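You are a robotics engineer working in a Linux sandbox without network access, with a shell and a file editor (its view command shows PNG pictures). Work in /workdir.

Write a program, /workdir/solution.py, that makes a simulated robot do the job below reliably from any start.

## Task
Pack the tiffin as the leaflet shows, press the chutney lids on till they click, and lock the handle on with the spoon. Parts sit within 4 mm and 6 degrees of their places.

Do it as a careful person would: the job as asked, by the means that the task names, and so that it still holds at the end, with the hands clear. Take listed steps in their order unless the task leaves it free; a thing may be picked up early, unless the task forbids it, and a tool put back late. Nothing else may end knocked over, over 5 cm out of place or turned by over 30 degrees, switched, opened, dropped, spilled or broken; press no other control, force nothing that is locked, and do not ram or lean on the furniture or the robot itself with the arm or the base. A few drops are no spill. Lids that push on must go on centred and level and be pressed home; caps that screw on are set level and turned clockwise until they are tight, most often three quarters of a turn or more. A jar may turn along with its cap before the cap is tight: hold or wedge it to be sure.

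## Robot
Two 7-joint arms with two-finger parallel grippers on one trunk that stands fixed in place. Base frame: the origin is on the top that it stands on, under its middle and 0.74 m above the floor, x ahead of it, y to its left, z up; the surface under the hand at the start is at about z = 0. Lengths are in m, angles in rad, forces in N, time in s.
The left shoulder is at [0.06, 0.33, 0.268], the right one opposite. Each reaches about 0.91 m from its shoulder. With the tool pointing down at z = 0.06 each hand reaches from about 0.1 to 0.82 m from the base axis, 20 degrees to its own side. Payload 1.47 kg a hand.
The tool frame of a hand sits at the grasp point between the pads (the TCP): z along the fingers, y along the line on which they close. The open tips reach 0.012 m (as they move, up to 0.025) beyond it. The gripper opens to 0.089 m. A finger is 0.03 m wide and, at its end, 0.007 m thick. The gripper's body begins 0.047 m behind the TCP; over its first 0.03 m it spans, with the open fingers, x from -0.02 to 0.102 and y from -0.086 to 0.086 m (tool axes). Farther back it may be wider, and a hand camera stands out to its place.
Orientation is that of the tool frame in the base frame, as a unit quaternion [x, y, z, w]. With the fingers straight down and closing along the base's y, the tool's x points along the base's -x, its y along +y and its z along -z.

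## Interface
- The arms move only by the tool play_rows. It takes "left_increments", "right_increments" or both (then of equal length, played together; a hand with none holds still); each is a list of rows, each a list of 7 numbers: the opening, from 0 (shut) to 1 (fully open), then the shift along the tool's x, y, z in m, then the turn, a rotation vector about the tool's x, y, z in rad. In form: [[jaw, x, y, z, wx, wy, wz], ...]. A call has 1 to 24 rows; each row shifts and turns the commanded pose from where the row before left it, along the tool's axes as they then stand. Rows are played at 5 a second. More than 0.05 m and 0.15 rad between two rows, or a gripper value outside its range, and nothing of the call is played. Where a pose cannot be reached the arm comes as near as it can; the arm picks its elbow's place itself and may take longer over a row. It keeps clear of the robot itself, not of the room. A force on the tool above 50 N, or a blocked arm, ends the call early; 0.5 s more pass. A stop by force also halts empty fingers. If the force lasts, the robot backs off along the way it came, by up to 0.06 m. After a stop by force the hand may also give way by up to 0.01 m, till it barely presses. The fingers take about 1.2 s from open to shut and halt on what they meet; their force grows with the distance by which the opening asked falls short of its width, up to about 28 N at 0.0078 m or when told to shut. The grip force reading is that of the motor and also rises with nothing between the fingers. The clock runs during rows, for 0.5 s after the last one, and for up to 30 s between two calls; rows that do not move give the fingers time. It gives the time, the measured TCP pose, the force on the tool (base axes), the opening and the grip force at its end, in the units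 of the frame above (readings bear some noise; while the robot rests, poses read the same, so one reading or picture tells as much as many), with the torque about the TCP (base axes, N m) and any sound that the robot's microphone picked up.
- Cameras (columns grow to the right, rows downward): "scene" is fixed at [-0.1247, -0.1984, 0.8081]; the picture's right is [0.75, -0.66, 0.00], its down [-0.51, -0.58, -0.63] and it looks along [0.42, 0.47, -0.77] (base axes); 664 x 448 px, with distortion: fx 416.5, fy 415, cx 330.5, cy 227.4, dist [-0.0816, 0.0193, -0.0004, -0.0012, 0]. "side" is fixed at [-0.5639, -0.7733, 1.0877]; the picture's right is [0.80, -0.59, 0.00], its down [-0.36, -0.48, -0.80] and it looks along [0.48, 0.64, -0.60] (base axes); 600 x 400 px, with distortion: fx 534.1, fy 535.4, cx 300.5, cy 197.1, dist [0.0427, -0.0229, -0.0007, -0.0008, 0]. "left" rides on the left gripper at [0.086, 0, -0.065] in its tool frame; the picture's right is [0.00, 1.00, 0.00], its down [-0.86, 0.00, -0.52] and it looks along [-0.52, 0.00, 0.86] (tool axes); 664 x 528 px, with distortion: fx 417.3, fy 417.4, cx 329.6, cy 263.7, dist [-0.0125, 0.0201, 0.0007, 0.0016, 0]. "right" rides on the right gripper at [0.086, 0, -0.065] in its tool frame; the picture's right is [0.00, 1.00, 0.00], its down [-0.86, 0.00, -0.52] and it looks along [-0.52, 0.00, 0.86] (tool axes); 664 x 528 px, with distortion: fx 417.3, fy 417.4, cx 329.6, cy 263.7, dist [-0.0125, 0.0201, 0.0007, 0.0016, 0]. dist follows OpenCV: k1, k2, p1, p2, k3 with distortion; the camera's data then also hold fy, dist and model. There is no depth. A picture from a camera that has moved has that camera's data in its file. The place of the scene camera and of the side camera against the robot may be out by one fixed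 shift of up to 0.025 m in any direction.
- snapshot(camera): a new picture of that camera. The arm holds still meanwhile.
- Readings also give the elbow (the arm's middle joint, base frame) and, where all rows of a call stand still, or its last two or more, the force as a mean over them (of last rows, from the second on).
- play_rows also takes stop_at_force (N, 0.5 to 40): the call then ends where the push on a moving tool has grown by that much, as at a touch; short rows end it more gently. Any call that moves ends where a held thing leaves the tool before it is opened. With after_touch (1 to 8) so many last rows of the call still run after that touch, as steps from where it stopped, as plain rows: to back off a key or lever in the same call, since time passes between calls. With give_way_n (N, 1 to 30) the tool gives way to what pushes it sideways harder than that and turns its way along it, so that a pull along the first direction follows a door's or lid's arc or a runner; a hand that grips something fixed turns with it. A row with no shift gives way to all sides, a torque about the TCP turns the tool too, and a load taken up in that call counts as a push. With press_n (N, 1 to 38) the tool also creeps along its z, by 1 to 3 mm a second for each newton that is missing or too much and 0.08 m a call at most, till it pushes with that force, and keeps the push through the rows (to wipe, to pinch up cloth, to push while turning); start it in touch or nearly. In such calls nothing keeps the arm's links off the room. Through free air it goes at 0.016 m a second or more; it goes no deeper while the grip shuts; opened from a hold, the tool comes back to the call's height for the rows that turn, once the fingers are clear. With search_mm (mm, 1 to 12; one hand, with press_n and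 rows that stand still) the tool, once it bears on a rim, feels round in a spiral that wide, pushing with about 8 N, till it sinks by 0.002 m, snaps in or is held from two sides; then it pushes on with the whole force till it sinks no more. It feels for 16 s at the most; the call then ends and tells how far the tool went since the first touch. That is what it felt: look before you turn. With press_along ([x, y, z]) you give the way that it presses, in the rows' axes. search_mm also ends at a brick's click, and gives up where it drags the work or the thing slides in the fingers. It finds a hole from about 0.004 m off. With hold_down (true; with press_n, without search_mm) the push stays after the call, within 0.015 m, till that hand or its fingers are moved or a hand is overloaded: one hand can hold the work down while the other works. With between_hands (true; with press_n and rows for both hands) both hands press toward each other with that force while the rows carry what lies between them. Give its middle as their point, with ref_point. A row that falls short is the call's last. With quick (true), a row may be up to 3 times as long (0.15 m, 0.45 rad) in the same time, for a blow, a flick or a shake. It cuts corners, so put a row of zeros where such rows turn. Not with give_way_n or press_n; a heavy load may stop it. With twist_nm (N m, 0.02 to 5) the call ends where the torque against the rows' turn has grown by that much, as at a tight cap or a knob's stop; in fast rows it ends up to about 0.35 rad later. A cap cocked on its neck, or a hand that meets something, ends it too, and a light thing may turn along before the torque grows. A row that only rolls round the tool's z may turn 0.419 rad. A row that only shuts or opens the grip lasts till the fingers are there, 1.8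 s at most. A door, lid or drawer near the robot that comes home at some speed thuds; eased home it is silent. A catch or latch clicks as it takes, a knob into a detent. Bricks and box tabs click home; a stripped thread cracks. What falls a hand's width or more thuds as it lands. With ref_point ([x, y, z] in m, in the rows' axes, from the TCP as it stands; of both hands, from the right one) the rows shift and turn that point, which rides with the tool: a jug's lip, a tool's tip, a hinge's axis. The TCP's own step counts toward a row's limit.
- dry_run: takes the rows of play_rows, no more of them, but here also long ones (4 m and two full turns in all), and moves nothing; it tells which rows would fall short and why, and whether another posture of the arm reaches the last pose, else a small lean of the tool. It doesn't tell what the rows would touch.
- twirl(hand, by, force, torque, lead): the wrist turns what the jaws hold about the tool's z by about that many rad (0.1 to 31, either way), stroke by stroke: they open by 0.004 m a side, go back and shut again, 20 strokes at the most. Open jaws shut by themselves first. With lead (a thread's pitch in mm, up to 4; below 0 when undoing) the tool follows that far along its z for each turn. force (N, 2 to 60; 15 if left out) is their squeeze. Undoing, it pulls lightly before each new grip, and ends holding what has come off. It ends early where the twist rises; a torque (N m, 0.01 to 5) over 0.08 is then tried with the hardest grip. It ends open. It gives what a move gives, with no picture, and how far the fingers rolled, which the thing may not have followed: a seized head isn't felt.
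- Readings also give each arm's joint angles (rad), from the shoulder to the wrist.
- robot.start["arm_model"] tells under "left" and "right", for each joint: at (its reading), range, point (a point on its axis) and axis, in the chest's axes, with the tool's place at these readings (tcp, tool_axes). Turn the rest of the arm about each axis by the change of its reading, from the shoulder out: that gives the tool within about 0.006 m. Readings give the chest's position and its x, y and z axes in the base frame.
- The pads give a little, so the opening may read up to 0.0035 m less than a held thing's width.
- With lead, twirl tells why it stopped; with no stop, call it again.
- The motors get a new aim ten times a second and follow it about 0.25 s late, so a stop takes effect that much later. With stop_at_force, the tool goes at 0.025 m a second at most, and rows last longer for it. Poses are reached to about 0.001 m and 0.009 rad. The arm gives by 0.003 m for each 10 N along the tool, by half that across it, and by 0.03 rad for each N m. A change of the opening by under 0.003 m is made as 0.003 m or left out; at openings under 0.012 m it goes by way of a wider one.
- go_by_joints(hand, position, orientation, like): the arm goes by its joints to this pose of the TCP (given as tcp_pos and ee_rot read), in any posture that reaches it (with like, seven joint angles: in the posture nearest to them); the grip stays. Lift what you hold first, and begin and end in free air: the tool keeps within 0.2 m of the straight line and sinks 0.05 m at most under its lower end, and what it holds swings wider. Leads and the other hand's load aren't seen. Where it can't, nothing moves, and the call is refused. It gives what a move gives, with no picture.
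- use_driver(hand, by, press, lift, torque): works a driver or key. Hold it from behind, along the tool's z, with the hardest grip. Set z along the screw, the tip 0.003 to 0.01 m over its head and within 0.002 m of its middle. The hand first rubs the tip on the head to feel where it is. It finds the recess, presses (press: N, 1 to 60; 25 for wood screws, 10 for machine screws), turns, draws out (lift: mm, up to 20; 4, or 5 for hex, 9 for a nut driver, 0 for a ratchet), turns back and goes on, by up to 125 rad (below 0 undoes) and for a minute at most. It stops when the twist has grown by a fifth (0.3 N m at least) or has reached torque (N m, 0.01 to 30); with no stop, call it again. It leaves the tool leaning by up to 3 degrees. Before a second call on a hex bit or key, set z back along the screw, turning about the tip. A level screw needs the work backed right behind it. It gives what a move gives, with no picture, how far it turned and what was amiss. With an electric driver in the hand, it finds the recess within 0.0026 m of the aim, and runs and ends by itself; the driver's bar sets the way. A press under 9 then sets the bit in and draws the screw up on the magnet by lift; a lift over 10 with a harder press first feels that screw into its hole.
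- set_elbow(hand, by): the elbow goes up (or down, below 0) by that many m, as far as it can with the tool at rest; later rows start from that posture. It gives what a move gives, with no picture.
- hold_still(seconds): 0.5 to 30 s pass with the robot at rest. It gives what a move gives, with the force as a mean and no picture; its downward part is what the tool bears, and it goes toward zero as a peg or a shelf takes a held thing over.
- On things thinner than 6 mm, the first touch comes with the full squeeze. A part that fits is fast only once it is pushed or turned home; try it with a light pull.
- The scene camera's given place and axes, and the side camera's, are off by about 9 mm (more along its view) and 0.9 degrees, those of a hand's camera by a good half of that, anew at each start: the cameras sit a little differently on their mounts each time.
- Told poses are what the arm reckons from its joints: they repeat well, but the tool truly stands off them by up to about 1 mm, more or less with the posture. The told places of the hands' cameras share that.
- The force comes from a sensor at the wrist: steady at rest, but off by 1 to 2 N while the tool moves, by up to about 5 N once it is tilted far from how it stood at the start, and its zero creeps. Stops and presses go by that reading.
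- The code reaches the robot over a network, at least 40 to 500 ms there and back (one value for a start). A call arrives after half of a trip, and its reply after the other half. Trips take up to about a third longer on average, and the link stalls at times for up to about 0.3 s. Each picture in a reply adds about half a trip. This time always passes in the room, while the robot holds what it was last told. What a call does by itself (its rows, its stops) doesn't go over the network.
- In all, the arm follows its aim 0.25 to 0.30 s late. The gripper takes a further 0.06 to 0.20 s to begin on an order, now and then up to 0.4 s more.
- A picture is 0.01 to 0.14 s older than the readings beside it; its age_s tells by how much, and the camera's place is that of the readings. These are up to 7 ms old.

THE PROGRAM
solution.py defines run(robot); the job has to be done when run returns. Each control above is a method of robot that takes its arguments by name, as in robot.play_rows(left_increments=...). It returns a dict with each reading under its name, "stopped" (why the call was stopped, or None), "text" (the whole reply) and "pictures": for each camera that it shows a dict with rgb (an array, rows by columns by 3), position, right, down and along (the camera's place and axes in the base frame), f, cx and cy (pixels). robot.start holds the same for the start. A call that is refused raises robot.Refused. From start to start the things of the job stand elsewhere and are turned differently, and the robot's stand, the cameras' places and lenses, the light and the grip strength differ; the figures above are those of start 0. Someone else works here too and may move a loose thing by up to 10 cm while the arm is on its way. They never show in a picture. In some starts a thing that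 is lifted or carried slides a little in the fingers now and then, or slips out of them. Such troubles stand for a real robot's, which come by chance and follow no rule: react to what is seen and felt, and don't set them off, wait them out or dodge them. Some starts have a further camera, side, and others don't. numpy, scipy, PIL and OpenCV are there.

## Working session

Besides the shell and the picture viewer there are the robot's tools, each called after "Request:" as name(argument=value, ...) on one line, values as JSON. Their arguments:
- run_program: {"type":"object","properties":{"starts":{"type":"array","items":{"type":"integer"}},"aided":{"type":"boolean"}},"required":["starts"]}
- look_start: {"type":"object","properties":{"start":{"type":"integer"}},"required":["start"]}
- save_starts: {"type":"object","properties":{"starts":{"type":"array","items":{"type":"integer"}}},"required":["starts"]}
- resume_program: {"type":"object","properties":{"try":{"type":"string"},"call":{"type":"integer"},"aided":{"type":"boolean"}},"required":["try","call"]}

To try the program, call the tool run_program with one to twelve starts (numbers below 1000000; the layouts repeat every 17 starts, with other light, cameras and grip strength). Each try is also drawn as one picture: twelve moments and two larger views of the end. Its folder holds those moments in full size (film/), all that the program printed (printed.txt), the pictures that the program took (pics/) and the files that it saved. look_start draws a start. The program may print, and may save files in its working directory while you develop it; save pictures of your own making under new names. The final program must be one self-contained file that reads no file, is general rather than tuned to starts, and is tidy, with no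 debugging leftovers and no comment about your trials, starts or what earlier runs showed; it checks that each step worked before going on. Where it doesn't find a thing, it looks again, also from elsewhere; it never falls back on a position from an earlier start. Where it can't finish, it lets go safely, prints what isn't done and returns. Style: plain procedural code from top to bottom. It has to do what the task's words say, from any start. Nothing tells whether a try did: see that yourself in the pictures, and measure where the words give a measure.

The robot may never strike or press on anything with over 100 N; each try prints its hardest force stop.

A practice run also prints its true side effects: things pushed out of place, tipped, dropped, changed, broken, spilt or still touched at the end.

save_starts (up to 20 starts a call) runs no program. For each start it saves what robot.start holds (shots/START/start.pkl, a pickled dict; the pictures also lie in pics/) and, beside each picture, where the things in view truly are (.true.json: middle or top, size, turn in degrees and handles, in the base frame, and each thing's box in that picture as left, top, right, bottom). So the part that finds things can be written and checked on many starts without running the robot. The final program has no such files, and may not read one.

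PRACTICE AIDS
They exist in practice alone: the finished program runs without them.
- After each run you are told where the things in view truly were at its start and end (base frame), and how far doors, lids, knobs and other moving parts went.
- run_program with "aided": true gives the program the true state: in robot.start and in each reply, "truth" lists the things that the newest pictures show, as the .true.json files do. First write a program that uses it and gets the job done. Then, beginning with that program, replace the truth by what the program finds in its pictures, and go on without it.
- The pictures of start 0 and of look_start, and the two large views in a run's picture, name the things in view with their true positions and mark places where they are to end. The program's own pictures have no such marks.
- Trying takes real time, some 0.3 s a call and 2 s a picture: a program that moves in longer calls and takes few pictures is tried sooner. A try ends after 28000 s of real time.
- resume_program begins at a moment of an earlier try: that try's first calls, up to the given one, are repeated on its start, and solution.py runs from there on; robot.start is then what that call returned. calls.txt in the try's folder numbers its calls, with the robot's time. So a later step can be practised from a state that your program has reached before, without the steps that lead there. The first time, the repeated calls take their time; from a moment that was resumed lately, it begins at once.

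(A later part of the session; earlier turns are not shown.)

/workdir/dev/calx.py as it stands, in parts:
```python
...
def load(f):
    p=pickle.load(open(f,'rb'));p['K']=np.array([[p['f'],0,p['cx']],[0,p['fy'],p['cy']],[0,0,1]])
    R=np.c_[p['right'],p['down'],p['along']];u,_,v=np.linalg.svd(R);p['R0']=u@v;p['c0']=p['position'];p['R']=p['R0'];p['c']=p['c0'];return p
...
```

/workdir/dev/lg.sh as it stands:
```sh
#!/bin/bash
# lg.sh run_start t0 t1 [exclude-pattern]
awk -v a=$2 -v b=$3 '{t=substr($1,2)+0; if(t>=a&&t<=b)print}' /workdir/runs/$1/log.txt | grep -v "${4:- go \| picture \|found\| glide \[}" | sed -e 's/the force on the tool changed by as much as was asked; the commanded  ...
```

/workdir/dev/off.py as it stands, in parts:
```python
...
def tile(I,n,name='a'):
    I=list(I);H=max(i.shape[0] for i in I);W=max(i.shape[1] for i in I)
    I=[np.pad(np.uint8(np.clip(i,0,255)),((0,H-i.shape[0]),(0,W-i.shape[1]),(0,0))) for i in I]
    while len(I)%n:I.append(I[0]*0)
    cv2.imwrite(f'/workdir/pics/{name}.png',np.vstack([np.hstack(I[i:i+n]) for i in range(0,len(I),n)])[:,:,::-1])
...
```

Request:
run_program(starts=[46,47,49,50], aided=true)

```text
start 46: the program ran to its end; ended at 2230 s after 1069 calls; force stops 0; side effects: none; picture: runs/050_start46/film.png
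truly, at the start (base frame, m): tiffin carrier middle [0.304, 0.165, 0.09], turned -91.0 degrees; two-part tiffin tin middle [0.207, 0.36, 0.025], turned 78.0 degrees; two-part tiffin tin middle [0.287, 0.542, 0.025], turned -75.0 degrees; four-part tiffin tin middle [0.492, 0.499, 0.025], turned 89.0 degrees; shallow tiffin cover middle [0.433, 0.331, 0.009], turned -85.0 degrees; carrying handle middle [0.464, 0.109, 0.025], turned 0.0 degrees; locking spoon middle [0.509, -0.081, 0.019], turned -90.0 degrees; cheela roll middle [0.323, -0.006, 0.015], turned -8.0 degrees; cheela roll middle [0.316, -0.066, 0.015], turned -3.0 degrees; laddu middle [0.279, -0.121, 0.019], turned 84.0 degrees; laddu middle [0.272, -0.183, 0.019], turned 154.0 degrees; laddu middle [0.341, -0.128, 0.019], turned -136.0 degrees; laddu middle [0.334, -0.19, 0.019], turned -66.0 degrees; mint chutney pot middle [0.323, 0.299, 0.014], turned -83.0 degrees; tomato chutney pot middle [0.455, -0.023, 0.014], turned 4.0 degrees; chutney pot lid middle [0.585, -0.149, 0.005], turned -102.0 degrees
truly, at the end (base frame, m): tiffin carrier middle [0.294, 0.165, 0.09], turned -92.0 degrees; two-part tiffin tin middle [0.294, 0.166, 0.029], turned 89.0 degrees; two-part tiffin tin middle [0.293, 0.165, 0.073], turned 88.0 degrees; four-part tiffin tin middle [0.293, 0.165, 0.117], turned -92.0 degrees; shallow tiffin cover middle [0.293, 0.166, 0.145], turned 88.0 degrees; carrying handle middle [0.294, 0.165, 0.178], turned 88.0 degrees; locking spoon middle [0.293, 0.15, 0.161], turned -91.0 degrees; cheela roll middle [0.314, 0.164, 0.021], turned 89.0 degrees; cheela roll middle [0.274, 0.166, 0.021], turned -91.0 degrees; laddu middle [0.316, 0.183, 0.112], turned -112.0 degrees; laddu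 middle [0.271, 0.143, 0.112], turned -132.0 degrees; laddu middle [0.272, 0.187, 0.112], turned 131.0 degrees; laddu middle [0.315, 0.143, 0.112], turned 112.0 degrees; mint chutney pot middle [0.266, 0.165, 0.068], turned -25.0 degrees; tomato chutney pot middle [0.321, 0.165, 0.068], turned 18.0 degrees; chutney pot lid middle [0.266, 0.165, 0.08], turned -44.0 degrees
The tiffin is packed and locked.
{'left the tool': 2, 'SHOVED': 10, 'lowered': 17, ' plan ': 26}
lower l [0. 0. 0.]; 1roll l [0.6 2. 0. ]; 1roll l [0.7 0. 0. ]; 2roll l [-0.6 -5. 0. ]; 2roll l [-0.7 -1. 0. ]; middle l [-1. -2. -0.]; red pot l [-0.5 -1.5 0. ]; green pot l [-1.5 -0.5 0. ]; red lid l [ 0.5 -1.5 0. ]; red lid l [-0.5 -2.5 0. ]; green lid r [-1.5 0.5 1. ]; green lid r [ 0.5 -0.5 -0. ]; upper l [ 0. -1. 0.]; 1laddu l [ 0.6 -0.6 -1.5] t35; 2laddu l [ 0.4 -0.4 -1.5] t35; 3laddu l [ 1.6 0.6 -1.5] t35; 4laddu l [-0.6 0.4 -1.5] t35; 3laddu l [ 2.6 0.7 -1.5] t35; 3laddu l [ 2.6 0.7 -1.5] t35; cover l [-1. -1. -0.] y1.0; handle l [ 0. 0. -0.5]; spoon r [-0.7 -0.5 0.4] y1.0

start 47: the program ran to its end; ended at 2511 s after 1185 calls; force stops 0; side effects: none; picture: runs/050_start47/film.png
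truly, at the start (base frame, m): tiffin carrier middle [0.245, 0.172, 0.09], turned -171.0 degrees; two-part tiffin tin middle [0.233, 0.338, 0.025], turned -99.0 degrees; two-part tiffin tin middle [0.173, 0.522, 0.025], turned -96.0 degrees; four-part tiffin tin middle [0.422, 0.466, 0.025], turned -2.0 degrees; shallow tiffin cover middle [0.406, 0.292, 0.009], turned -98.0 degrees; carrying handle middle [0.414, 0.109, 0.025], turned 0.0 degrees; locking spoon middle [0.4, -0.085, 0.019], turned -102.0 degrees; cheela roll middle [0.249, 0.017, 0.015], turned -2.0 degrees; cheela roll middle [0.249, -0.043, 0.015], turned 3.0 degrees; laddu middle [0.218, -0.102, 0.019], turned 90.0 degrees; laddu middle [0.218, -0.164, 0.019], turned 160.0 degrees; laddu middle [0.28, -0.102, 0.019], turned -130.0 degrees; laddu middle [0.28, -0.164, 0.019], turned -60.0 degrees; mint chutney pot middle [0.578, -0.104, 0.014], turned 123.0 degrees; tomato chutney pot middle [0.135, -0.03, 0.014], turned -73.0 degrees; chutney pot lid middle [0.388, -0.241, 0.005], turned 69.0 degrees
truly, at the end (base frame, m): tiffin carrier middle [0.246, 0.174, 0.09], turned -172.0 degrees; two-part tiffin tin middle [0.246, 0.175, 0.029], turned -173.0 degrees; two-part tiffin tin middle [0.246, 0.174, 0.073], turned -172.0 degrees; four-part tiffin tin middle [0.246, 0.175, 0.117], turned 8.0 degrees; shallow tiffin cover middle [0.246, 0.175, 0.145], turned 8.0 degrees; carrying handle middle [0.246, 0.175, 0.178], turned -172.0 degrees; locking spoon middle [0.231, 0.172, 0.161], turned -172.0 degrees; cheela roll middle [0.251, 0.155, 0.021], turned -172.0 degrees; cheela roll middle [0.244, 0.194, 0.021], turned 7.0 degrees; laddu middle [0.265, 0.199, 0.112], turned -156.0 degrees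; laddu middle [0.223, 0.194, 0.112], turned 46.0 degrees; laddu middle [0.227, 0.149, 0.112], turned -137.0 degrees; laddu middle [0.272, 0.156, 0.112], turned 74.0 degrees; mint chutney pot middle [0.241, 0.202, 0.068], turned -79.0 degrees; tomato chutney pot middle [0.251, 0.147, 0.068], turned 145.0 degrees; chutney pot lid middle [0.241, 0.202, 0.08], turned -103.0 degrees
The tiffin is packed and locked.
{'search': 4, 'left the tool': 1, 'SHOVED': 7, 'lowered': 22, ' plan ': 29}
lower r [-0.2 -1. 0. ]; 1roll r [-1.8 1.5 0. ] y1.0; 1roll r [-2. 0.5 0. ] y1.0; 2roll r [-0.5 -3.2 0. ]; 2roll r [0.1 0.8 0. ]; middle l [-0. 0. -0.] y1.0; red pot l [163.1 68.7 -54. ]; red pot l [163.1 68.7 -54. ]; red pot l [-1.9 1.1 0. ]; green pot r [-0.2 -1.8 0. ]; red lid r [-1.9 1.1 0. ]; red lid r [-0.6 2.9 0. ]; red lid r [-1.1 -0.1 0. ]; green lid r [-0.1 -0.8 1. ]; green lid r [ 1.1 0.1 -0. ]; upper l [0. 0. 0.]; 1laddu l [-0.6 1.2 -1.5] t35; 2laddu l [-2.6 -1.8 -1.5] t35; 2laddu l [-1.3 0. -1.5] t35; 3laddu l [-2.2 -0.4 -1.5] t35; 3laddu l [-1.2 -0.6 -1.5] t35; 4laddu l [-1.9 -0. -1.5] t35; cover l [-0.1 -1. -0. ]; handle l [-0.1 -1. -0.5]; spoon l [-0.6 -0.1 0.4]

start 49: the program ran to its end; ended at 1284 s after 623 calls; force stops 0; side effects: none; picture: runs/050_start49/film.png
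truly, at the start (base frame, m): tiffin carrier middle [0.242, 0.297, 0.09], turned 115.0 degrees; two-part tiffin tin middle [0.169, 0.485, 0.025], turned -78.0 degrees; two-part tiffin tin middle [0.183, 0.676, 0.025], turned 37.0 degrees; four-part tiffin tin middle [0.497, 0.624, 0.025], turned -104.0 degrees; shallow tiffin cover middle [0.457, 0.405, 0.009], turned -88.0 degrees; carrying handle middle [0.46, 0.263, 0.025], turned -2.0 degrees; locking spoon middle [0.498, 0.085, 0.019], turned -84.0 degrees; cheela roll middle [0.205, 0.14, 0.015], turned 0.0 degrees; cheela roll middle [0.207, 0.08, 0.015], turned 5.0 degrees; laddu middle [0.178, 0.02, 0.019], turned 92.0 degrees; laddu middle [0.179, -0.042, 0.019], turned 162.0 degrees; laddu middle [0.239, 0.022, 0.019], turned -128.0 degrees; laddu middle [0.241, -0.04, 0.019], turned -58.0 degrees; mint chutney pot middle [0.349, 0.03, 0.014], turned 36.0 degrees; tomato chutney pot middle [0.631, 0.055, 0.014], turned -64.0 degrees; chutney pot lid middle [0.552, -0.004, 0.005], turned -5.0 degrees
truly, at the end (base frame, m): tiffin carrier middle [0.241, 0.297, 0.09], turned 115.0 degrees; two-part tiffin tin middle [0.242, 0.297, 0.029], turned -65.0 degrees; two-part tiffin tin middle [0.242, 0.298, 0.073], turned 115.0 degrees; four-part tiffin tin middle [0.497, 0.624, 0.025], turned -104.0 degrees; shallow tiffin cover middle [0.457, 0.405, 0.009], turned -88.0 degrees; carrying handle middle [0.46, 0.263, 0.025], turned -2.0 degrees; locking spoon middle [0.498, 0.086, 0.019], turned -84.0 degrees; cheela roll middle [0.26, 0.306, 0.021], turned 115.0 degrees; cheela roll middle [0.222, 0.288, 0.021], turned -66.0 degrees; laddu middle [0.178, 0.02, 0.019], turned 92.0 degrees; laddu middle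 [0.179, -0.042, 0.019], turned 162.0 degrees; laddu middle [0.239, 0.022, 0.019], turned -128.0 degrees; laddu middle [0.241, -0.04, 0.019], turned -58.0 degrees; mint chutney pot middle [0.216, 0.286, 0.068], turned 15.0 degrees; tomato chutney pot middle [0.269, 0.31, 0.068], turned 21.0 degrees; chutney pot lid middle [0.552, -0.004, 0.005], turned -5.0 degrees
[665] no way second roll
Not in place: red lid, green lid, upper tin, first laddu, second laddu, third laddu, fourth laddu, cover, handle, spoon
{'search': 56, 'fall short': 3, 'lowered': 6, ' plan ': 17}
lower l [0.4 0.9 0. ] y-0.0; 1roll r [0.3 2.9 0. ]; 1roll l [0.4 0.7 0. ]; 2roll l [ 1. -2.4 0. ] y-1.0; 2roll l [ 1. -2.4 0. ] y-1.0; middle l [-0.5 1.3 -0. ]; red pot l [0.1 2.4 0. ]; green pot l [-0.6 1.2 0. ]

start 50: the program ran to its end; ended at 2266 s after 1118 calls; force stops 0; side effects: none; picture: runs/050_start50/film.png
truly, at the start (base frame, m): tiffin carrier middle [0.162, 0.006, 0.09], turned -75.0 degrees; two-part tiffin tin middle [0.309, 0.188, 0.025], turned -88.0 degrees; two-part tiffin tin middle [0.334, 0.352, 0.025], turned -2.0 degrees; four-part tiffin tin middle [0.503, 0.341, 0.025], turned -180.0 degrees; shallow tiffin cover middle [0.462, 0.089, 0.009], turned -88.0 degrees; carrying handle middle [0.464, -0.041, 0.025], turned 0.0 degrees; locking spoon middle [0.512, -0.225, 0.019], turned -88.0 degrees; cheela roll middle [0.309, -0.143, 0.015], turned -4.0 degrees; cheela roll middle [0.307, -0.203, 0.015], turned 1.0 degrees; laddu middle [0.274, -0.261, 0.019], turned 88.0 degrees; laddu middle [0.272, -0.323, 0.019], turned 158.0 degrees; laddu middle [0.336, -0.263, 0.019], turned -132.0 degrees; laddu middle [0.334, -0.325, 0.019], turned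 -62.0 degrees; mint chutney pot middle [0.61, -0.278, 0.014], turned -16.0 degrees; tomato chutney pot middle [0.165, -0.187, 0.014], turned 86.0 degrees; chutney pot lid middle [0.434, -0.174, 0.005], turned -143.0 degrees
truly, at the end (base frame, m): tiffin carrier middle [0.161, 0.005, 0.09], turned -75.0 degrees; two-part tiffin tin middle [0.162, 0.006, 0.073], turned -75.0 degrees; two-part tiffin tin middle [0.162, 0.006, 0.029], turned 105.0 degrees; four-part tiffin tin middle [0.161, 0.006, 0.117], turned 106.0 degrees; shallow tiffin cover middle [0.161, 0.006, 0.145], turned 105.0 degrees; carrying handle middle [0.161, 0.005, 0.178], turned 105.0 degrees; locking spoon middle [0.166, -0.009, 0.161], turned -75.0 degrees; cheela roll middle [0.182, 0.011, 0.021], turned 105.0 degrees; cheela roll middle [0.141, -0.001, 0.021], turned 105.0 degrees; laddu middle [0.146, -0.021, 0.112], turned 175.0 degrees; laddu middle [0.178, 0.032, 0.112], turned 25.0 degrees; laddu middle [0.134, 0.021, 0.112], turned 149.0 degrees; laddu middle [0.188, -0.009, 0.112], turned 130.0 degrees; mint chutney pot middle [0.134, -0.003, 0.068], turned 133.0 degrees; chutney pot lid middle [0.134, -0.003, 0.08], turned 97.0 degrees; chutney pot lid middle [0.19, 0.013, 0.08], turned 133.0 degrees
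[541] no way second roll
The tiffin is packed and locked.
{'search': 4, 'SHOVED': 2, 'lowered': 15, ' plan ': 31}
lower r [-0.7 1.2 0. ]; 1roll r [-0.4 2.8 0. ]; 1roll r [0.1 0.6 0. ]; 2roll r [ 0.9 -0.9 0. ]; 2roll r [ 0.9 -0.9 0. ]; middle r [ 0.3 1. -0. ]; red pot l [1.5 0.1 0. ]; green pot r [477.6 389.2 -54. ]; green pot r [0. 1.6 0. ]; red lid r [1.5 0.1 0. ]; red lid r [ 2.2 -1.1 0. ]; red lid r [-0.2 1.6 0. ]; green lid r [-0.9 1.8 1. ]; green lid r [ 1. 1.3 -0. ]; upper l [-1. 0.3 0. ] y1.0; 1laddu r [-1. 2.4 -1.5] t35; 1laddu r [-0.5 0.2 -1.5] t35; 2laddu r [ 0.5 -0.2 -1.5] t35; 3laddu l [ 1.7 -1. -1.5] t35; 3laddu r [ 0.3 1.4 -1.5] t35; 4laddu r [-0.8 0.8 -1.5] t35; cover r [-1. 0.3 -0. ]; handle r [ 0. 0. -0.5]; spoon r [-0.9 1.2 0.4]
```

```bash
cd /workdir; dev/lg.sh 050_start49 880 1300 | grep -E "plan|search|track red|fall short|seen" | cut -c1-170 | head -40; grep "found" runs/050_start49/log.txt | grep lid; echo; dev/lg.sh 050_start49 600 670 | grep -E "plan|fall short|no way" | cut -c1-230; echo; dev/lg.sh 050_start50 500 545 | grep -E "plan|fall short|no way" | cut -c1-230
```

```text
[885.6] track red pot 0.81 moved [ 0.2 1.1 0. 0. 0. -0. ] true [-0.6 -0. 0.5] y0.0 t0/0 inspect
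[885.6] ! red pot l seen [0.3 1.2] true [0.1 2.4 0. ] y0.0 t0/0
[885.6] plan green pot 2.9 left [ 1.5655 0.5331 -1.1134 1.6434 -2.6456 -1.2804 -1.9959] [ 2.7289 0.616 -2.7368 2.5443 -2.8935 -1.1851 -2.8784] False
[995.2] track red pot 0.81 moved [ 0. 0. 0. 0. -0. 0.] true [-0.4 -0. 0.5] y0.0 t0/0 inspect
[995.2] ! green pot l seen [-0.2 0.6] true [-0.6 1.2 0. ] y0.0 t0/0
[995.2] plan red lid 1.8 left [0.4814 0.2692 0.3691 1.8052 0. 0.8982 2.6619] [ 0.1795 -0.7934 -0.1457 2.6861 0. 1.4259 0.5209] False
[1017.9] track red lid 0.0 moved [ 1. -4.4 0. 0. 0. 0. ] true None pick red lid
[1035.8] track red lid 0.4 moved [ 1.6 5.2 -0. 0. -0. -0. ] true None inspect
[1035.8] track red pot 0.79 moved [-0.1 0. 0. 0. 0. 0. ] true [-0.5 -0.2 0.9] y0.0 t0/0 inspect
[1053.8] ! search red lid 0 0.6 [ 0.5037 -0.0041 -0.0002] None
[1053.8] search red lid 0 0.0 [ 0.5532 -0.0039 -0.0004] [-1.2 -0.1 0.4] y0.0 t0/0
[1177.7] ! search red lid 1 0.49 [ 0.5024 -0.0043 -0.0004] None
[1177.7] search red lid 1 0.35 [0.2655 0.3084 0.0535] None
[1177.7] search red lid 1 0.06 [0.2278 0.2996 0.0001] None
[1177.7] search red lid 1 0.05 [0.2909 0.3331 0. ] None
[1177.7] search red lid 1 0.02 [ 0.1743 -0.0369 -0.0001] None
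[1177.7] search red lid 1 0.02 [0.1708 0.0249 0. ] None
[1177.7] search red lid 1 0.0 [0.2142 0.2881 0.0533] None
[1177.7] search red lid 1 0.0 [ 0.5512 -0.0045 -0.0003] [0.8 0.5 0.3] y0.0 t0/0
[1280.2] ! search red lid 2 0.55 [ 0.502 -0.0046 -0. ] None
[1280.2] search red lid 2 0.19 [0.2695 0.2962 0.0533] None
[1280.2] search red lid 2 0.02 [ 0.1788 -0.0481 -0.0002] None
[1280.2] search red lid 2 0.01 [ 0.1764 0.0192 -0.0007] None
[1280.2] search red lid 2 0.01 [ 0.2432 0.0211 -0. ] None
[1280.2] search red lid 2 0.01 [ 0.2481 -0.0387 0.0001] None
[1280.2] search red lid 2 0.0 [ 0.5514 -0.0046 -0.0004] [0.6 0.6 0.4] y0.0 t0/0
[156.3]   found red lid 0.84 [ 0.446  -0.1051 -0.0006] 0.0
[156.3]   found green lid 0.79 [ 0.5513 -0.0046 -0.0006] 0.0

[664.9] plan second roll inf None None None False
[664.9] ! no way second roll
[664.9] plan middle tin 0.8 left [-1.0867 -0.4549 0. 2.43 -0. 1.1665 2.7056] [ 0.036 -0.8833 -0. 2.6872 0. 1.3377 -1.1003] False

[541.2] plan second roll inf None None None False
[541.2] ! no way second roll
[541.2] plan middle tin 1.1 right [ 1.0389 0.4553 -0. 1.3872 -0. 1.2991 2.568 ] [ 1.1477 -0.2998 0. 2.3015 0. 1.1399 2.4648] False
```

```bash
cd /workdir && dev/lg.sh 050_start46 0 2300 | grep -B4 -A3 "SHOVED tiffin" | cut -c1-170 | head -60; dev/lg.sh 050_start46 1700 2300 | grep -E "third laddu|grip 0.02[0-7]|left the tool|glide stop" | cut -c1-170 | tail -22
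```

```text
[644.3] REBASE [1. 0.1 1.7]
[660.1] said play_rows stopped in row 19 (left hand): FORCE
[660.1] glide stop [-1.3 0.1 3.7] [-0.1 0.1 0. ]
[660.1] lowered middle tin [0. 0.] 0.6 at [-0.1 0.2] lead [1.2 0.2 0.4] [-0.1 0.1 0. ] [-0.01, 0.05, 0.0]
[661.5] SHOVED tiffin carrier [-4. 0. 0.] play_rows
[668.5] REBASE [-1.9 0. 1.1]
[669.4] route left 0 1
[673.1] route left 0 1
--
[1171.7] track carrier 0.6 moved [ 0.1 0.1 -0. -0. 0. -4.4] true [ 0.1 -0.1 0.5] y0.5 t0/0 hold upper tin
[1205.3] said play_rows stopped in row 19 (left hand): FORCE
[1205.3] glide stop [1.1 0.3 4.8] [-0.1 -0.5 0.4]
[1205.3] lowered upper tin [0. 0.] -0.0 at [0.3 0.1] lead [-0.8 -0.1 -1.3] [-0.1 -0.5 0.4] [0.11, -0.03, -0.01]
[1207.0] SHOVED tiffin carrier [-4. 0. 0.] play_rows
[1207.0] SHOVED mint chutney pot [-3. 0. 0.] play_rows
[1207.0] SHOVED tomato chutney pot [-3. 0. 0.] play_rows
[1211.7] route left 0 1
--
[2026.0] track carrier 0.57 moved [-0.1 0.1 0. -0. 0. -8.3] true [ 0.3 -0.8 0.5] y0.9 t0/0 hold cover
[2046.5] said play_rows stopped in row 19 (left hand): FORCE
[2046.5] glide stop [0.4 0.9 4.3] [-1.6 -0.5 0.3]
[2046.5] lowered cover [0. 0.] 0.2 at [0.2 0.5] lead [-0.2 -0.5 -0.6] [-1.6 -0.5 0.3] [0.08, -0.24, 0.01]
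[2048.0] SHOVED tiffin carrier [-2. 0. 0.] play_rows
[2048.0] SHOVED mint chutney pot [-2. 0. 0.] play_rows
[2048.0] SHOVED tomato chutney pot [-2. 0. 0.] play_rows
[2050.9] route left 0 1
[1706.8] track third laddu 0.73 moved [ 0. -0.4 0. 0. -0. 0. ] true [-0.6 -0.3 -1.5] y0.0 t35/0 pick third laddu
[1713.4] grip 0.027 0.0277 1.9 [-0.6 -0.3 1.3]
[1716.4] grip 0.0262 0.0256 0.9 [-0.6 -0.4 2.4]
[1720.0] grip 0.0254 0.0266 3.8 [-1. 0. 1.5]
[1721.3] said play_rows stopped in row 3 (left hand): the held thing left the tool; the commanded pose is now the measured one
[1721.3] glide stop [ 0. 0.1 -0.8] [-1.1 0.2 0. ]
[1738.8] track third laddu 0.72 moved [ 1.8 0.4 0. -0. -0. 0. ] true [ 0.6 -0.2 -1.6] y0.0 t35/0 inspect
[1738.8] ! third laddu l seen [1.9 0.6] true [ 2.6 0.7 -1.5] y0.0 t35/0
[1839.0] track third laddu 0.74 moved [ 0.2 0. 0. -0. 0. 0. ] true [ 0.5 -0.2 -1.7] y0.0 t35/0 inspect
[1839.0] plan third laddu 3.8 left [ 0.5312 -0.6067 0. 2.5621 0. 1.1863 -1.3264] [ 0.5262 -0.6126 0. 2.5658 0. 1.1884 -1.3314] False
[1847.6] track third laddu 0.71 moved [ 0.4 -0.4 0. 0. 0. 0. ] true [-0.9 0.4 -1.7] y0.0 t35/0 pick third laddu
[1854.8] grip 0.027 0.0263 4.4 [-1.1 -0.4 1.3]
[1857.7] grip 0.0262 0.0259 2.6 [-2. 0.2 2. ]
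[1860.7] grip 0.0254 0.0263 3.3 [-1.3 -0.4 1.1]
[1863.0] said play_rows stopped in row 2 (left hand): the held thing left the tool; the commanded pose is now the measured one
[1863.0] glide stop [ 0.1 -0. -0.7] [-1. -0.5 -0.3]
[1878.2] track third laddu 0.73 moved [ 1.8 0.1 0. -0. -0. -0. ] true [ 0.6 -0.2 -1.6] y0.0 t35/0 inspect
[1878.2] ! third laddu l seen [1.8 0.2] true [ 2.6 0.7 -1.5] y0.0 t35/0
[1978.5] track third laddu 0.73 moved [ 0. -0. 0. -0. -0. 0.] true [ 0.6 -0.1 -1.5] y0.0 t35/0 inspect
[2046.5] glide stop [0.4 0.9 4.3] [-1.6 -0.5 0.3]
[2117.2] glide stop [0.7 0.3 5.1] [-1.2 -0.3 0. ]
```

```bash
cd /workdir && grep "picture" runs/050_start49/log.txt | grep search | head -3; python3 - <<'EOF'
exec(open('dev/off.py').read())
import re
N=[int(m.group(1)) for m in (re.search(r'picture (\d+) \w+ search',l) for l in open('runs/050_start49/log.txt')) if m][:2]
tile([pickle.load(open(f'runs/050_start49/p{n:03d}.pkl','rb'))['raw']['rgb'] for n in N],2)
EOF
for d in runs/0[345]*_start*; do grep -H "! search" $d/log.txt | head -1; done | sed -e 's/runs\///' -e 's/\/log.txt//' -e 's/  */ /g' | cut -c1-100
```

```text
[1041.0]   picture 79 left search
[1048.9]   picture 80 left search
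[1053.8]   picture 81 left search
039_start22:[2154.8] ! search spoon 0 0.95 [ 0.4999 -0.1381 0.0158] [-1.1 0.1 0.2] y-0.2 t0/0
039_start24:[398.7] ! search first roll 0 0.86 [ 0.2508 -0.1742 0.0038] [-0.2 -0.2 0.2] y0.3 t0/0
039_start27:[1622.6] ! search second laddu 0 0.89 [0.2723 0.201 0.0039] [ 0.7 -0. -1.4] y0.0 t35/0
039_start31:[282.9] ! search lower tin 0 0.9 [0.2235 0.3464 0.0005] [-0.6 0. -0.5] y-0.1 t0/0
042_start35:[425.7] ! search first roll 0 0.83 [0.2167 0.0987 0.0038] [0.4 0.9 0.2] y-0.2 t0/0
042_start36:[486.9] ! search first roll 0 0.86 [0.2834 0.0569 0.0039] [ 0.5 -0.1 0.1] y0.3 t0/0
042_start37:[506.2] ! search second roll 0 0.76 [0.3052 0.0086 0.0097] [-1.9 -8.8 0.3] y0.6 t0/0
042_start41:[389.6] ! search first roll 0 0.86 [ 0.2489 -0.1746 0.0041] [-0. -0.6 -0.1] y-0.2 t0/0
042_start42:[569.5] ! search middle tin 0 0.89 [0.2292 0.4707 0.0002] [ 0.9 -0.1 -0.2] y0.4 t0/0
044_start42:[761.8] ! search first roll 0 0.85 [ 0.2998 -0.0333 0.0033] [ 0.8 -0.3 0.7] y-0.0 t0/0
050_start47:[887.9] ! search red pot 0 0.8 [ 0.0981 0.0532 -0.0003] [-0.1 -0.2 0.3] y0.0 t0/0
050_start49:[1053.8] ! search red lid 0 0.6 [ 0.5037 -0.0041 -0.0002] None
050_start50:[824.1] ! search green pot 0 0.86 [ 0.6339 -0.3639 0. ] [-0.9 0.9 -0. ] y0.0 t0/0grep: runs/030_start17/log.txt: No such file or directory
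```

View /workdir/pics/a.png

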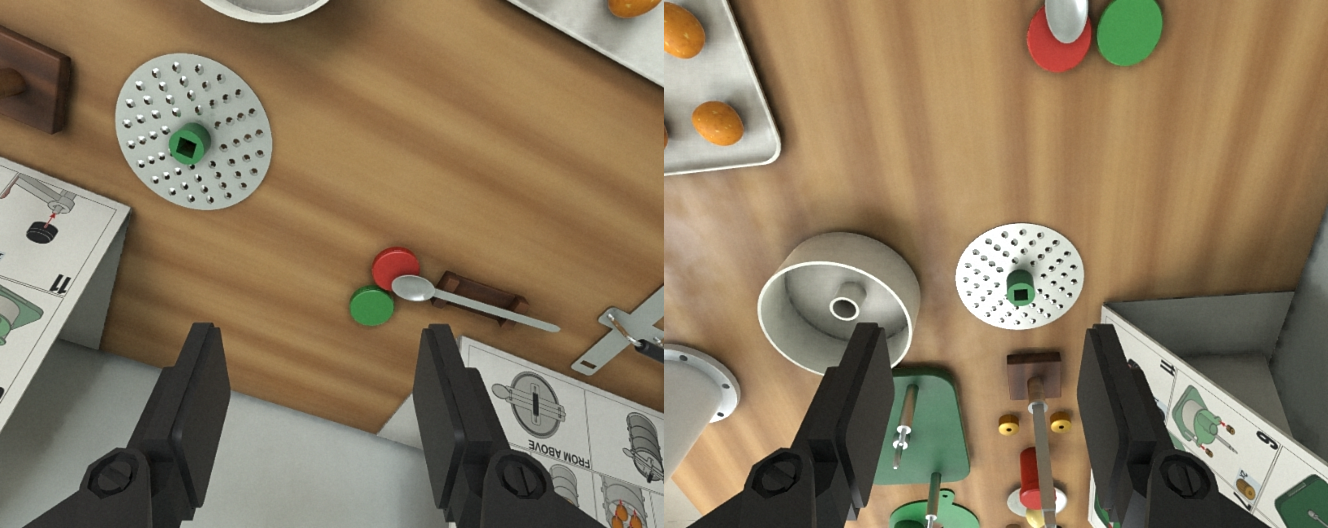

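```bash
cd /workdir && sed -n 1,76p src/m4_shapes.py | grep -n "spoon\|roll\|def shape" -A3 | cut -c1-170 | head -60; grep -n "def gap_between" -A6 src/m1_arm.py; grep -n "def measure_room" -A45 src/m3_pics.py src/m6_look.py src/m5_fit.py | cut -d- -f3- | cut -c1-170 | grep -n "bare"
```

```text
34:def shape(level, plan, patch, edges=(), details=(), bodies=(), period=0.0):
35-    """A kind of part.
36-
37-    level: the height of its plainest outline; plan: upright cylinders (x, y, radius, top) that cover it;
--
70:    "spoon": shape(2.5, [(x, 0, 8, 7) for x in range(-88, 50, 16)] + [(64, 0, 15, 7), (80, 0, 15, 7)],
71-                   [[(-80, 0, 2.5), (85, 0, 2.5)]],
72-                   edges=mirrored([(-88, 4.5, 2.5), (48, 4.5, 2.5)], ((1, 1), (1, -1))),
73-                   details=[ring(22, 6.5, 14, 72), [(-88.5, 4.5, 2.5), (-94, 2, 2.5), (-94, -2, 2.5), (-88.5, -4.5, 2.5)]],
--
75:    "roll": shape(11, [(x, 0, 14, 22) for x in range(-30, 31, 10)], [oblong(-32, 32, -6, 6, 15)],
76-                  bodies=[np.vstack([ring(11, x, 14, 11)[:, ::-1] for x in (-42, 42)])], period=np.pi),
95:def gap_between(first, second):
96-    distance = np.linalg.norm(first[:, None, :3] - second[None, :, :3], axis=2)
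97-    return (distance - first[:, None, 3] - second[None, :, 3]).min()
98-
99-
100-def surroundings(hand, ignore=(), other_joints=None):
101-    """What a hand has to keep clear of: the other arm as balls, and things as posts (x, y, radius, top)."""
2:    """Finds the two walls and the leaflets' stands from where the bare table ends."""
4:    views, bare = bare_table(pictures, grid)
5:    labels, _ = ndimage.label(ndimage.binary_opening(bare > 0.3 * views, iterations=2))
19:    return {"front": front, "left": left, "leaflets": leaflets, "clutter": left, "bare": bare > 0.6 * views}
```

```bash
cd /workdir && grep -n -B3 -A3 "^ *[0-9]*[ :].*66[01]\.[0-9]" runs/050_start46/calls.txt | cut -c1-200 | head; dev/lg.sh 050_start46 655 668 zzz | cut -c1-200;  dev/lg.sh 050_start46 560 662 | grep "plan\|grip\|hold" | cut -c1-220; dev/lg.sh 050_start46 1200 1212 zzz | cut -c1-200
```

```text
315-315 653.0 s play_rows
316-316 654.2 s play_rows
317-317 655.5 s play_rows
318:318 660.1 s play_rows
319:319 661.5 s play_rows
320-320 667.0 s play_rows
321-321 668.5 s play_rows
322-322 669.4 s play_rows
[655.5] glide [362. 164.4 111.3] [-0.2 -1.4 0.4 -5.7 0.1 5.2] [-0.1 -0.1 -1.6] 0.0043
[660.1] said play_rows stopped in row 19 (left hand): FORCE
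[660.1] glide stop [-1.3 0.1 3.7] [-0.1 0.1 0. ]
[660.1] lowered middle tin [0. 0.] 0.6 at [-0.1 0.2] lead [1.2 0.2 0.4] [-0.1 0.1 0. ] [-0.01, 0.05, 0.0]
[661.5] SHOVED tiffin carrier [-4. 0. 0.] play_rows
[564.9] plan middle tin 0.8 left [-0.8561 -0.768 0. 2.6309 -0. 1.2786 -2.1673] [ 0.5034 -0.4404 0. 2.4188 0. 1.1632 2.054 ] False
[595.0] grip 0.0 0.0043 26.7 [-0.3 -0.3 -0.3]
[613.6] hold middle tin 0.71 0.77 off grip [-0.4 -0.4 -1.2 5.8 6.5 -4.1] slid [-0.9 0.1 0.4 0.1 1.3 -1. ] true [ 0.6 0.1 -0.4] y0.5 t1/0 0.0043
[613.6] track carrier 0.58 moved [ -0. -0. 0. -0. 0. -10.1] true [0.3 0.3 0.5] y0.7 t0/0 hold middle tin
[1200.8] glide [356.6 163.7 153.6] [ 0. 0.9 -1.4 -2.8 0. -1.9] [-0.6 -0.4 -1.4] 0.0043
[1205.3] said play_rows stopped in row 19 (left hand): FORCE
[1205.3] glide stop [1.1 0.3 4.8] [-0.1 -0.5 0.4]
[1205.3] lowered upper tin [0. 0.] -0.0 at [0.3 0.1] lead [-0.8 -0.1 -1.3] [-0.1 -0.5 0.4] [0.11, -0.03, -0.01]
[1207.0] SHOVED tiffin carrier [-4. 0. 0.] play_rows
[1207.0] SHOVED mint chutney pot [-3. 0. 0.] play_rows
[1207.0] SHOVED tomato chutney pot [-3. 0. 0.] play_rows
[1211.7] glide [356.5 163.8 244. ] [ 0.3 0.6 -0.2 -1.4 1.4 -1.9] [-0.7 -0.4 -0.4] 0.0158
[1211.7] route left 0 1
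```

```bash
cd /workdir && cat > solution.py <<'EOF'
def run(robot):
    for o in (3.3,6.6,10,16):
        r=robot.play_rows(left_increments=[[o/88.8,0,0,0,0,0,0]]*3)
        print(o,r['left_grip_width'],r['left_grasp_force'],r['left_ft_force'],r['left_tcp_pos'],[t['centre'] for t in r['truth'] if t['name'].startswith(('tiffin carrier','two-part'))])
EOF
```

```text
(no output)
```

Request:
resume_program(try="050_start46", call=318, aided=true)

```text
start 46: the program ran to its end; ended at 666 s after 4 calls; force stops 0; side effects: none; picture: runs/051_start46/film.png
truly, at the start (base frame, m): tiffin carrier middle [0.304, 0.165, 0.09], turned -91.0 degrees; two-part tiffin tin middle [0.207, 0.36, 0.025], turned 78.0 degrees; two-part tiffin tin middle [0.287, 0.542, 0.025], turned -75.0 degrees; four-part tiffin tin middle [0.492, 0.499, 0.025], turned 89.0 degrees; shallow tiffin cover middle [0.433, 0.331, 0.009], turned -85.0 degrees; carrying handle middle [0.464, 0.109, 0.025], turned 0.0 degrees; locking spoon middle [0.509, -0.081, 0.019], turned -90.0 degrees; cheela roll middle [0.323, -0.006, 0.015], turned -8.0 degrees; cheela roll middle [0.316, -0.066, 0.015], turned -3.0 degrees; laddu middle [0.279, -0.121, 0.019], turned 84.0 degrees; laddu middle [0.272, -0.183, 0.019], turned 154.0 degrees; laddu middle [0.341, -0.128, 0.019], turned -136.0 degrees; laddu middle [0.334, -0.19, 0.019], turned -66.0 degrees; mint chutney pot middle [0.323, 0.299, 0.014], turned -83.0 degrees; tomato chutney pot middle [0.455, -0.023, 0.014], turned 4.0 degrees; chutney pot lid middle [0.585, -0.149, 0.005], turned -102.0 degrees
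truly, at the end (base frame, m): tiffin carrier middle [0.301, 0.165, 0.09], turned -91.0 degrees; two-part tiffin tin middle [0.301, 0.166, 0.029], turned 89.0 degrees; two-part tiffin tin middle [0.302, 0.166, 0.073], turned 89.0 degrees; four-part tiffin tin middle [0.492, 0.499, 0.025], turned 89.0 degrees; shallow tiffin cover middle [0.433, 0.331, 0.009], turned -85.0 degrees; carrying handle middle [0.464, 0.109, 0.025], turned 0.0 degrees; locking spoon middle [0.509, -0.081, 0.019], turned -90.0 degrees; cheela roll middle [0.321, 0.164, 0.021], turned 89.0 degrees; cheela roll middle [0.28, 0.166, 0.021], turned -91.0 degrees; laddu middle [0.279, -0.121, 0.019], turned 84.0 degrees; laddu middle [0.272, -0.183, 0.019], turned 154.0 degrees; laddu middle [0.341, -0.128, 0.019], turned -136.0 degrees; laddu middle [0.334, -0.19, 0.019], turned -66.0 degrees; mint chutney pot middle [0.323, 0.299, 0.014], turned -83.0 degrees; tomato chutney pot middle [0.455, -0.023, 0.014], turned 4.0 degrees; chutney pot lid middle [0.585, -0.149, 0.005], turned -102.0 degrees
3.3 0.0043 15.5 [0.1, 0.0, -0.2] [0.3609, 0.1643, 0.1016] [[0.303, 0.165, 0.09], [0.304, 0.165, 0.029], [0.303, 0.166, 0.073]]
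6.6 0.0072 0.2 [-0.7, 0.1, -0.8] [0.3608, 0.1644, 0.1014] [[0.301, 0.165, 0.09], [0.301, 0.166, 0.029], [0.302, 0.166, 0.073]]
10 0.0104 0.1 [0.2, 0.0, -0.7] [0.3608, 0.1644, 0.1014] [[0.301, 0.165, 0.09], [0.301, 0.166, 0.029], [0.302, 0.166, 0.073]]
16 0.0166 0.0 [0.2, 0.0, -0.5] [0.3608, 0.1644, 0.1013] [[0.301, 0.165, 0.09], [0.301, 0.166, 0.029], [0.302, 0.166, 0.073]]
```

```bash
cd /workdir && grep -h "track.*roll.*inspect" runs/045*/log.txt runs/050*/log.txt | sed -e 's/  */ /g' -e 's/track //' -e 's/ inspect//' | awk '{print}' | cut -c1-120 | head -40; sed -n '/^def fit(/,/^def edge_score/p' src/m5_fit.py; grep -n "^def " src/m5_fit.py src/m3_pics.py src/m6_look.py | cut -c1-120
```

```text
[431.8] first roll 0.81 moved [ 0.3 0.5 -0. 0. 0. -2.6] true [-1.5 0.9 0.7] y0.4 t0/0
[477.8] first roll 0.79 moved [-0. -2.9 -0. 0. -0. -2. ] true [-1.3 0.7 0.8] y0.4 t0/0
[560.1] first roll 0.78 moved [-0. 0.1 -0. 0. -0. 2. ] true [-1.3 -0.2 0.7] y0.2 t0/0
[560.1] second roll 0.66 moved [ 0.8 4. -0. -0. 0. -2.3] true [-1.4 -3.1 0.7] y0.2 t0/0
[606.1] first roll 0.81 moved [ 0. 0.1 0. -0. -0. -1.8] true [-1.4 -0.3 0.4] y0.3 t0/0
[606.1] second roll 0.67 moved [ 0.1 0.3 -0. -0. -0. 8.3] true [-0.6 -2.3 0.4] y-0.3 t0/0
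[399.6] first roll 0.8 moved [ 0.8 0.9 -0. -0. -0. -2.7] true [-0.1 -0.6 -0.4] y0.2 t0/0
[444.6] first roll 0.76 moved [-0.1 -2.7 -0. -0. 0. -4.3] true [ 0.2 0.2 -0.4] y0.4 t0/0
[522.5] first roll 0.78 moved [ 0. 0.1 -0. -0. 0. 1.4] true [ 0.2 -0.7 -0.1] y-0.0 t0/0
[522.5] second roll 0.72 moved [-0.4 -2. -0. 0. 0. -3.3] true [-0.2 -0.1 -0.1] y-0.1 t0/0
[564.9] first roll 0.78 moved [ 0. -0. -0. -0. -0. -1.3] true [ 0.2 -0.7 -0. ] y0.1 t0/0
[564.9] second roll 0.71 moved [ 0.2 4. -0. 0. 0. 3.2] true [-0.3 0. -0. ] y-0.3 t0/0
[444.2] first roll 0.6 moved [-2.2 0.1 -0. 0. 0. 10.5] true [ 0.1 -0.7 0.1] y0.1 t0/0
[491.2] first roll 0.64 moved [-0.1 -1.5 -0. 0. -0. -1.3] true [-0. -0.2 -0.2] y0.1 t0/0
[574.5] first roll 0.64 moved [-0. -0.2 -0. 0. -0. 2.2] true [ 0.2 -0.1 -0.6] y0.1 t0/0
[574.5] second roll 0.78 moved [-0.8 -0.6 -0. -0. 0. -5.3] true [-0.3 -0.4 -0.6] y0.1 t0/0
[621.4] first roll 0.62 moved [ 0.1 -2.5 -0. 0. -0. -11.9] true [ 0.1 2.5 -0.2] y0.8 t0/0
[621.4] second roll 0.84 moved [-0.1 3.8 -0. -0. 0. -0.7] true [ 0.4 -0.2 -0.2] y0.1 t0/0
[640.5] first roll 0.66 moved [-0. 2.7 -0. -0. -0. 12.5] true [0.5 0.7 0.2] y0.1 t0/0
[640.5] second roll 0.82 moved [ 0.1 -0.1 -0. -0. -0. -0.7] true [0.7 0.8 0.2] y0.2 t0/0
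[445.3] first roll 0.83 moved [-0.2 0.6 0. -0. 0. 6.3] true [-0.3 1.2 1.1] y0.0 t0/0
[471.4] first roll 0.8 moved [ 0.1 0.1 -0. -0. -0. -4.8] true [-0.4 -0.7 0.4] y-0.1 t0/0
[514.5] first roll 0.76 moved [ 0.1 -2.8 -0. -0. -0. 1. ] true [-0.6 -0.2 1.2] y0.0 t0/0
[531.6] first roll 0.85 moved [-0.2 0. 0. -0. 0. 2.6] true [-0.4 1.6 0.8] y0.1 t0/0
[570.3] first roll 0.76 moved [ 0.1 0.1 -0. -0. -0. -1.8] true [-0.7 -0.1 0.7] y0.1 t0/0
[664.9] first roll 0.79 moved [ 0. -0.1 -0. -0. -0. 0.7] true [-0.5 -0. 0.9] y0.2 t0/0
[664.9] second roll 0.68 moved [ 0.5 4.1 -0. -0. -0. 1.1] true [-0. -5.2 0.9] y-0.7 t0/0
[408.4] first roll 0.81 moved [ 0.7 0.1 -0. -0. 0. 3. ] true [-1. -0.6 -0.1] y-0.2 t0/0
[451.5] first roll 0.77 moved [ 0.1 -2.3 -0. -0. -0. -5.9] true [-0.6 -0.4 0.5] y0.1 t0/0
[541.2] first roll 0.8 moved [-0. -0. 0. -0. 0. 0.4] true [-0.2 -0.3 -0.2] y0.1 t0/0
[541.2] second roll 0.69 moved [ 1.4 0.4 -0. -0. -0. -5.4] true [-0.5 -0. -0.2] y0.3 t0/0
def fit(form, pose, pictures, spread, pivot=None):
    """Moves a part's pose until its edges lie on those of the pictures.

    spread is how far it may be off: three shifts and three turns in the axes of pivot.
    """
    pivot, spread = pose if pivot is None else pivot, np.array(spread) + 1e-7
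    rest = inverse(pivot) @ pose
    views, chance, six = views_of(form, pose, pictures), np.random.default_rng(0), np.zeros(6)
    for width in (1, 0.7, 0.4, 0.25, 0.15, 0.08):
        tries = six + np.vstack([np.zeros(6), chance.normal(size=(300, 6))]) * spread * width
        poses = np.tile(np.eye(4), (len(tries), 1, 1))
        poses[:, :3, 3], poses[:, :3, :3] = tries[:, :3], Rotation.from_rotvec(tries[:, 3:]).as_matrix()
        six = tries[(edge_scores(views, pivot @ poses @ rest) - 0.003 * ((tries / spread) ** 2).sum(axis=1)).argmax()]
    for reach in (2.5, 2, 1.5, 1.5):
        poses = [pivot @ twist(six + change) @ rest for change in np.vstack([np.zeros(6), np.diag(spread) * 0.01])]
        rows = [np.zeros((0, 8))]
        for picture, points, normals in views_of(form, poses[0], pictures):
            pixels = np.array([project(picture, moved(nearby, points)) for nearby in poses])
            slopes = ((pixels[1:] - pixels[0]) * normals).sum(axis=2).T * 100
            rows.append(np.column_stack([slopes, *nearest_edges(picture, pixels[0], normals, reach)]))
        rows, step = np.vstack(rows), np.zeros(6)
        for _ in range(5):
            weight = rows[:, 7] / (1 + ((rows[:, 6] - rows[:, :6] @ step) / (0.5 * reach)) ** 2)
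            weighted = rows[:, :6].T * weight
            step = np.linalg.solve(weighted @ rows[:, :6] + np.eye(6), weighted @ rows[:, 6] - six / spread)
        six = six + step * spread
    return pivot @ twist(six) @ rest


def level_spread(form, shift, rise=0.0):
    return shift, shift, rise, 0, 0, shift / 0.06 if form["period"] else 0


def best_views(pictures, pose, count=5):
    """The pictures that see a place from nearest and steepest."""
    def cost(picture):
        way = picture["pose"][:3, 3] - pose[:3, 3]
        return way @ way / way[2]
    near = moved(pose, ring(0.03, 0.02)[::9])
    return sorted((picture for picture in pictures if sample(picture["seen"], project(picture, near)).mean() > 0.6),
                  key=cost)[:count]


def likely_places(form, tint, pictures, box, floor, count):
    """Rough poses at which the pictures, laid flat at the part's height, show its outline and its colour."""
    step = 1.5 * MM
    size = int((np.hypot(*form["plan"][:, :2].T) + form["plan"][:, 2]).max() / step) + 3
    grid = level_grid(np.add(box, np.array([-1, 1, -1, 1]) * size * step), floor + form["level"], step).astype(np.float32)
    layers, weights = np.zeros(grid.shape, np.float32), np.full(grid.shape[:2], 0.05, np.float32)
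    for picture in pictures:
        eye = picture["pose"][:3, 3]
        near = np.ix_(abs(grid[:, 0, 1] - eye[1]) < 0.4, abs(grid[0, :, 0] - eye[0]) < 0.4)
        if min(grid[near].shape) < 3:
            continue
        pixels = project(picture, grid[near])
        flat = cv2.GaussianBlur(sample(picture["rgb"], pixels), (0, 0), 0.6)
        weight = sample(picture["seen"], pixels) * ((eye[2] - grid[0, 0, 2]) / np.linalg.norm(grid[near] - eye, axis=2)) ** 4
        layers[near] += np.dstack([edge_field(flat, 8), likeness(flat, tint)]) * weight[..., None]
        weights[near] += weight
    layers = cv2.split(layers / weights[..., None])
    outlines = [body[np.r_[corners, corners[0]]] for body in form["bodies"]
                for corners in [cv2.convexHull(np.float32(body[:, :2]), returnPoints=False).ravel()]]
    edges = form["edges"][abs(form["edges"][:, 2] - form["level"]) < 2 * MM]
    edges = dotted(outlines, 2 * MM) if len(outlines) == 1 else np.vstack(
        [edges, form["details"][(abs(form["details"][:, 2] - form["level"]) < 5 * MM) & (len(form["plan"]) > 3)][::2]])
    best, best_yaw = np.zeros(weights.shape), np.zeros(weights.shape)
    for yaw in np.arange(0, form["period"], 2 / size) if len(form["plan"]) > 3 else [0.0]:
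        stencil = np.zeros((2 * size + 1, 2 * size + 1, 3), np.float32)
        cells = np.int32(np.round(moved(at(yaw=yaw), edges[:, :3]) / step)) + size
        np.add.at(stencil[..., :2], (cells[:, 1], cells[:, 0]), -doubled(moved(at(yaw=yaw), edges[:, 3:])) / len(cells))
        cells = np.int32(np.round(moved(at(yaw=yaw), form["patch"]) / step)) + size
        np.add.at(stencil[..., 2], (cells[:, 1], cells[:, 0]), 1 / len(cells))
        first, second, colour = (cv2.filter2D(layer, -1, mask, borderType=cv2.BORDER_CONSTANT)
                                 for layer, mask in zip(layers, cv2.split(stencil)))
        score = (first + second) * (colour + 0.1)
        best_yaw[score > best] = yaw
        best = np.maximum(best, score)
    peaks = np.argwhere((best == ndimage.maximum_filter(best, 15)) & (best > 0.04))
    peaks = sorted(map(tuple, peaks), key=lambda peak: -best[peak])[:count]
    return [at(*grid[peak][:2], floor, best_yaw[peak]) for peak in peaks]


def detect(kind, tint, pictures, box, floor, count):
    """Sightings (score, pose) of a kind of part that stands on a level at height floor within a box, best first."""
    form, found = SHAPES[kind], []
    for pose in likely_places(form, tint, pictures, box, floor, count):
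        if gap_between(np.array([(*pose[:3, 3], 0)]), TRUNK_BALLS) < 0:
            continue
        near = best_views(pictures, pose)
        if form["period"] and len(form["plan"]) <= 3:
            pose = fit(form, pose, near, (2 * MM, 2 * MM, 0, 0, 0, 0))
            pose = max((pose @ at(yaw=yaw) for yaw in np.arange(0, np.pi, 1.5 * DEG)),
                       key=lambda turned: edge_score(form, turned, near[:3]))
        pose = fit(form, pose, near, level_spread(form, 1.5 * MM, 0.3 * MM))
        score = edge_score(form, pose, near) * min(1, 1.6 * tint_score(form, tint, pose, near))
        if kind.endswith("tin"):
            crossed = edge_score(dict(form, edges=CROSS_EDGES, details=CROSS_EDGES[:0]), pose, near) > 0.3
            score *= crossed == (kind == "four-part tin")
        found.append((score, pose))
    return sorted(found, key=lambda sighting: -sighting[0])
src/m5_fit.py:5:def likeness(rgb, tint):
src/m5_fit.py:11:def edge_field(rgb, faint):
src/m5_fit.py:18:def doubled(normals):
src/m5_fit.py:22:def behind_wall(points, eye, pose, height):
src/m5_fit.py:32:def edges_in_view(form, pose, picture):
src/m5_fit.py:49:def views_of(form, pose, pictures):
src/m5_fit.py:54:def edge_scores(views, poses):
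src/m5_fit.py:63:def edge_score(form, pose, pictures):
src/m5_fit.py:67:def tint_score(form, tint, pose, pictures):
src/m5_fit.py:75:def nearest_edges(picture, pixels, normals, reach):
src/m5_fit.py:87:def fit(form, pose, pictures, spread, pivot=None):
src/m5_fit.py:116:def level_spread(form, shift, rise=0.0):
src/m5_fit.py:120:def best_views(pictures, pose, count=5):
src/m5_fit.py:130:def likely_places(form, tint, pictures, box, floor, count):
src/m5_fit.py:169:def detect(kind, tint, pictures, box, floor, count):
src/m3_pics.py:10:def finger_hulls(opening):
src/m3_pics.py:20:def develop(raw, hand, tool, opening):
src/m3_pics.py:30:def correct(picture):
src/m3_pics.py:41:def take_picture(hand):
src/m3_pics.py:48:def project(picture, points):
src/m3_pics.py:62:def rays(picture, pixels):
src/m3_pics.py:68:def sample(image, pixels):
src/m3_pics.py:74:def outline(picture, points):
src/m3_pics.py:78:def masked(picture, hulls, window=None):
src/m3_pics.py:89:def shares(rgb):
src/m3_pics.py:93:def level_grid(box, height, step):
src/m3_pics.py:99:def box_round(pose, reach):
src/m3_pics.py:103:def balance_colours(pictures):
src/m3_pics.py:113:def bare_table(pictures, grid):
src/m3_pics.py:125:def measure_room(pictures):
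src/m3_pics.py:146:def matched_rays(pictures):
src/m3_pics.py:164:def ray_misses(matches, mount):
src/m3_pics.py:176:def calibrate(hand, pictures):
src/m6_look.py:9:def eye_on(spot, distance, heading, pitch=0.0, lean=0.0):
src/m6_look.py:15:def parking_posture(hand):
src/m6_look.py:24:def park(hand):
src/m6_look.py:29:def look_from(hand, tools):
src/m6_look.py:39:def look_round_the_room():
src/m6_look.py:57:def survey(hand, phase=0):
```

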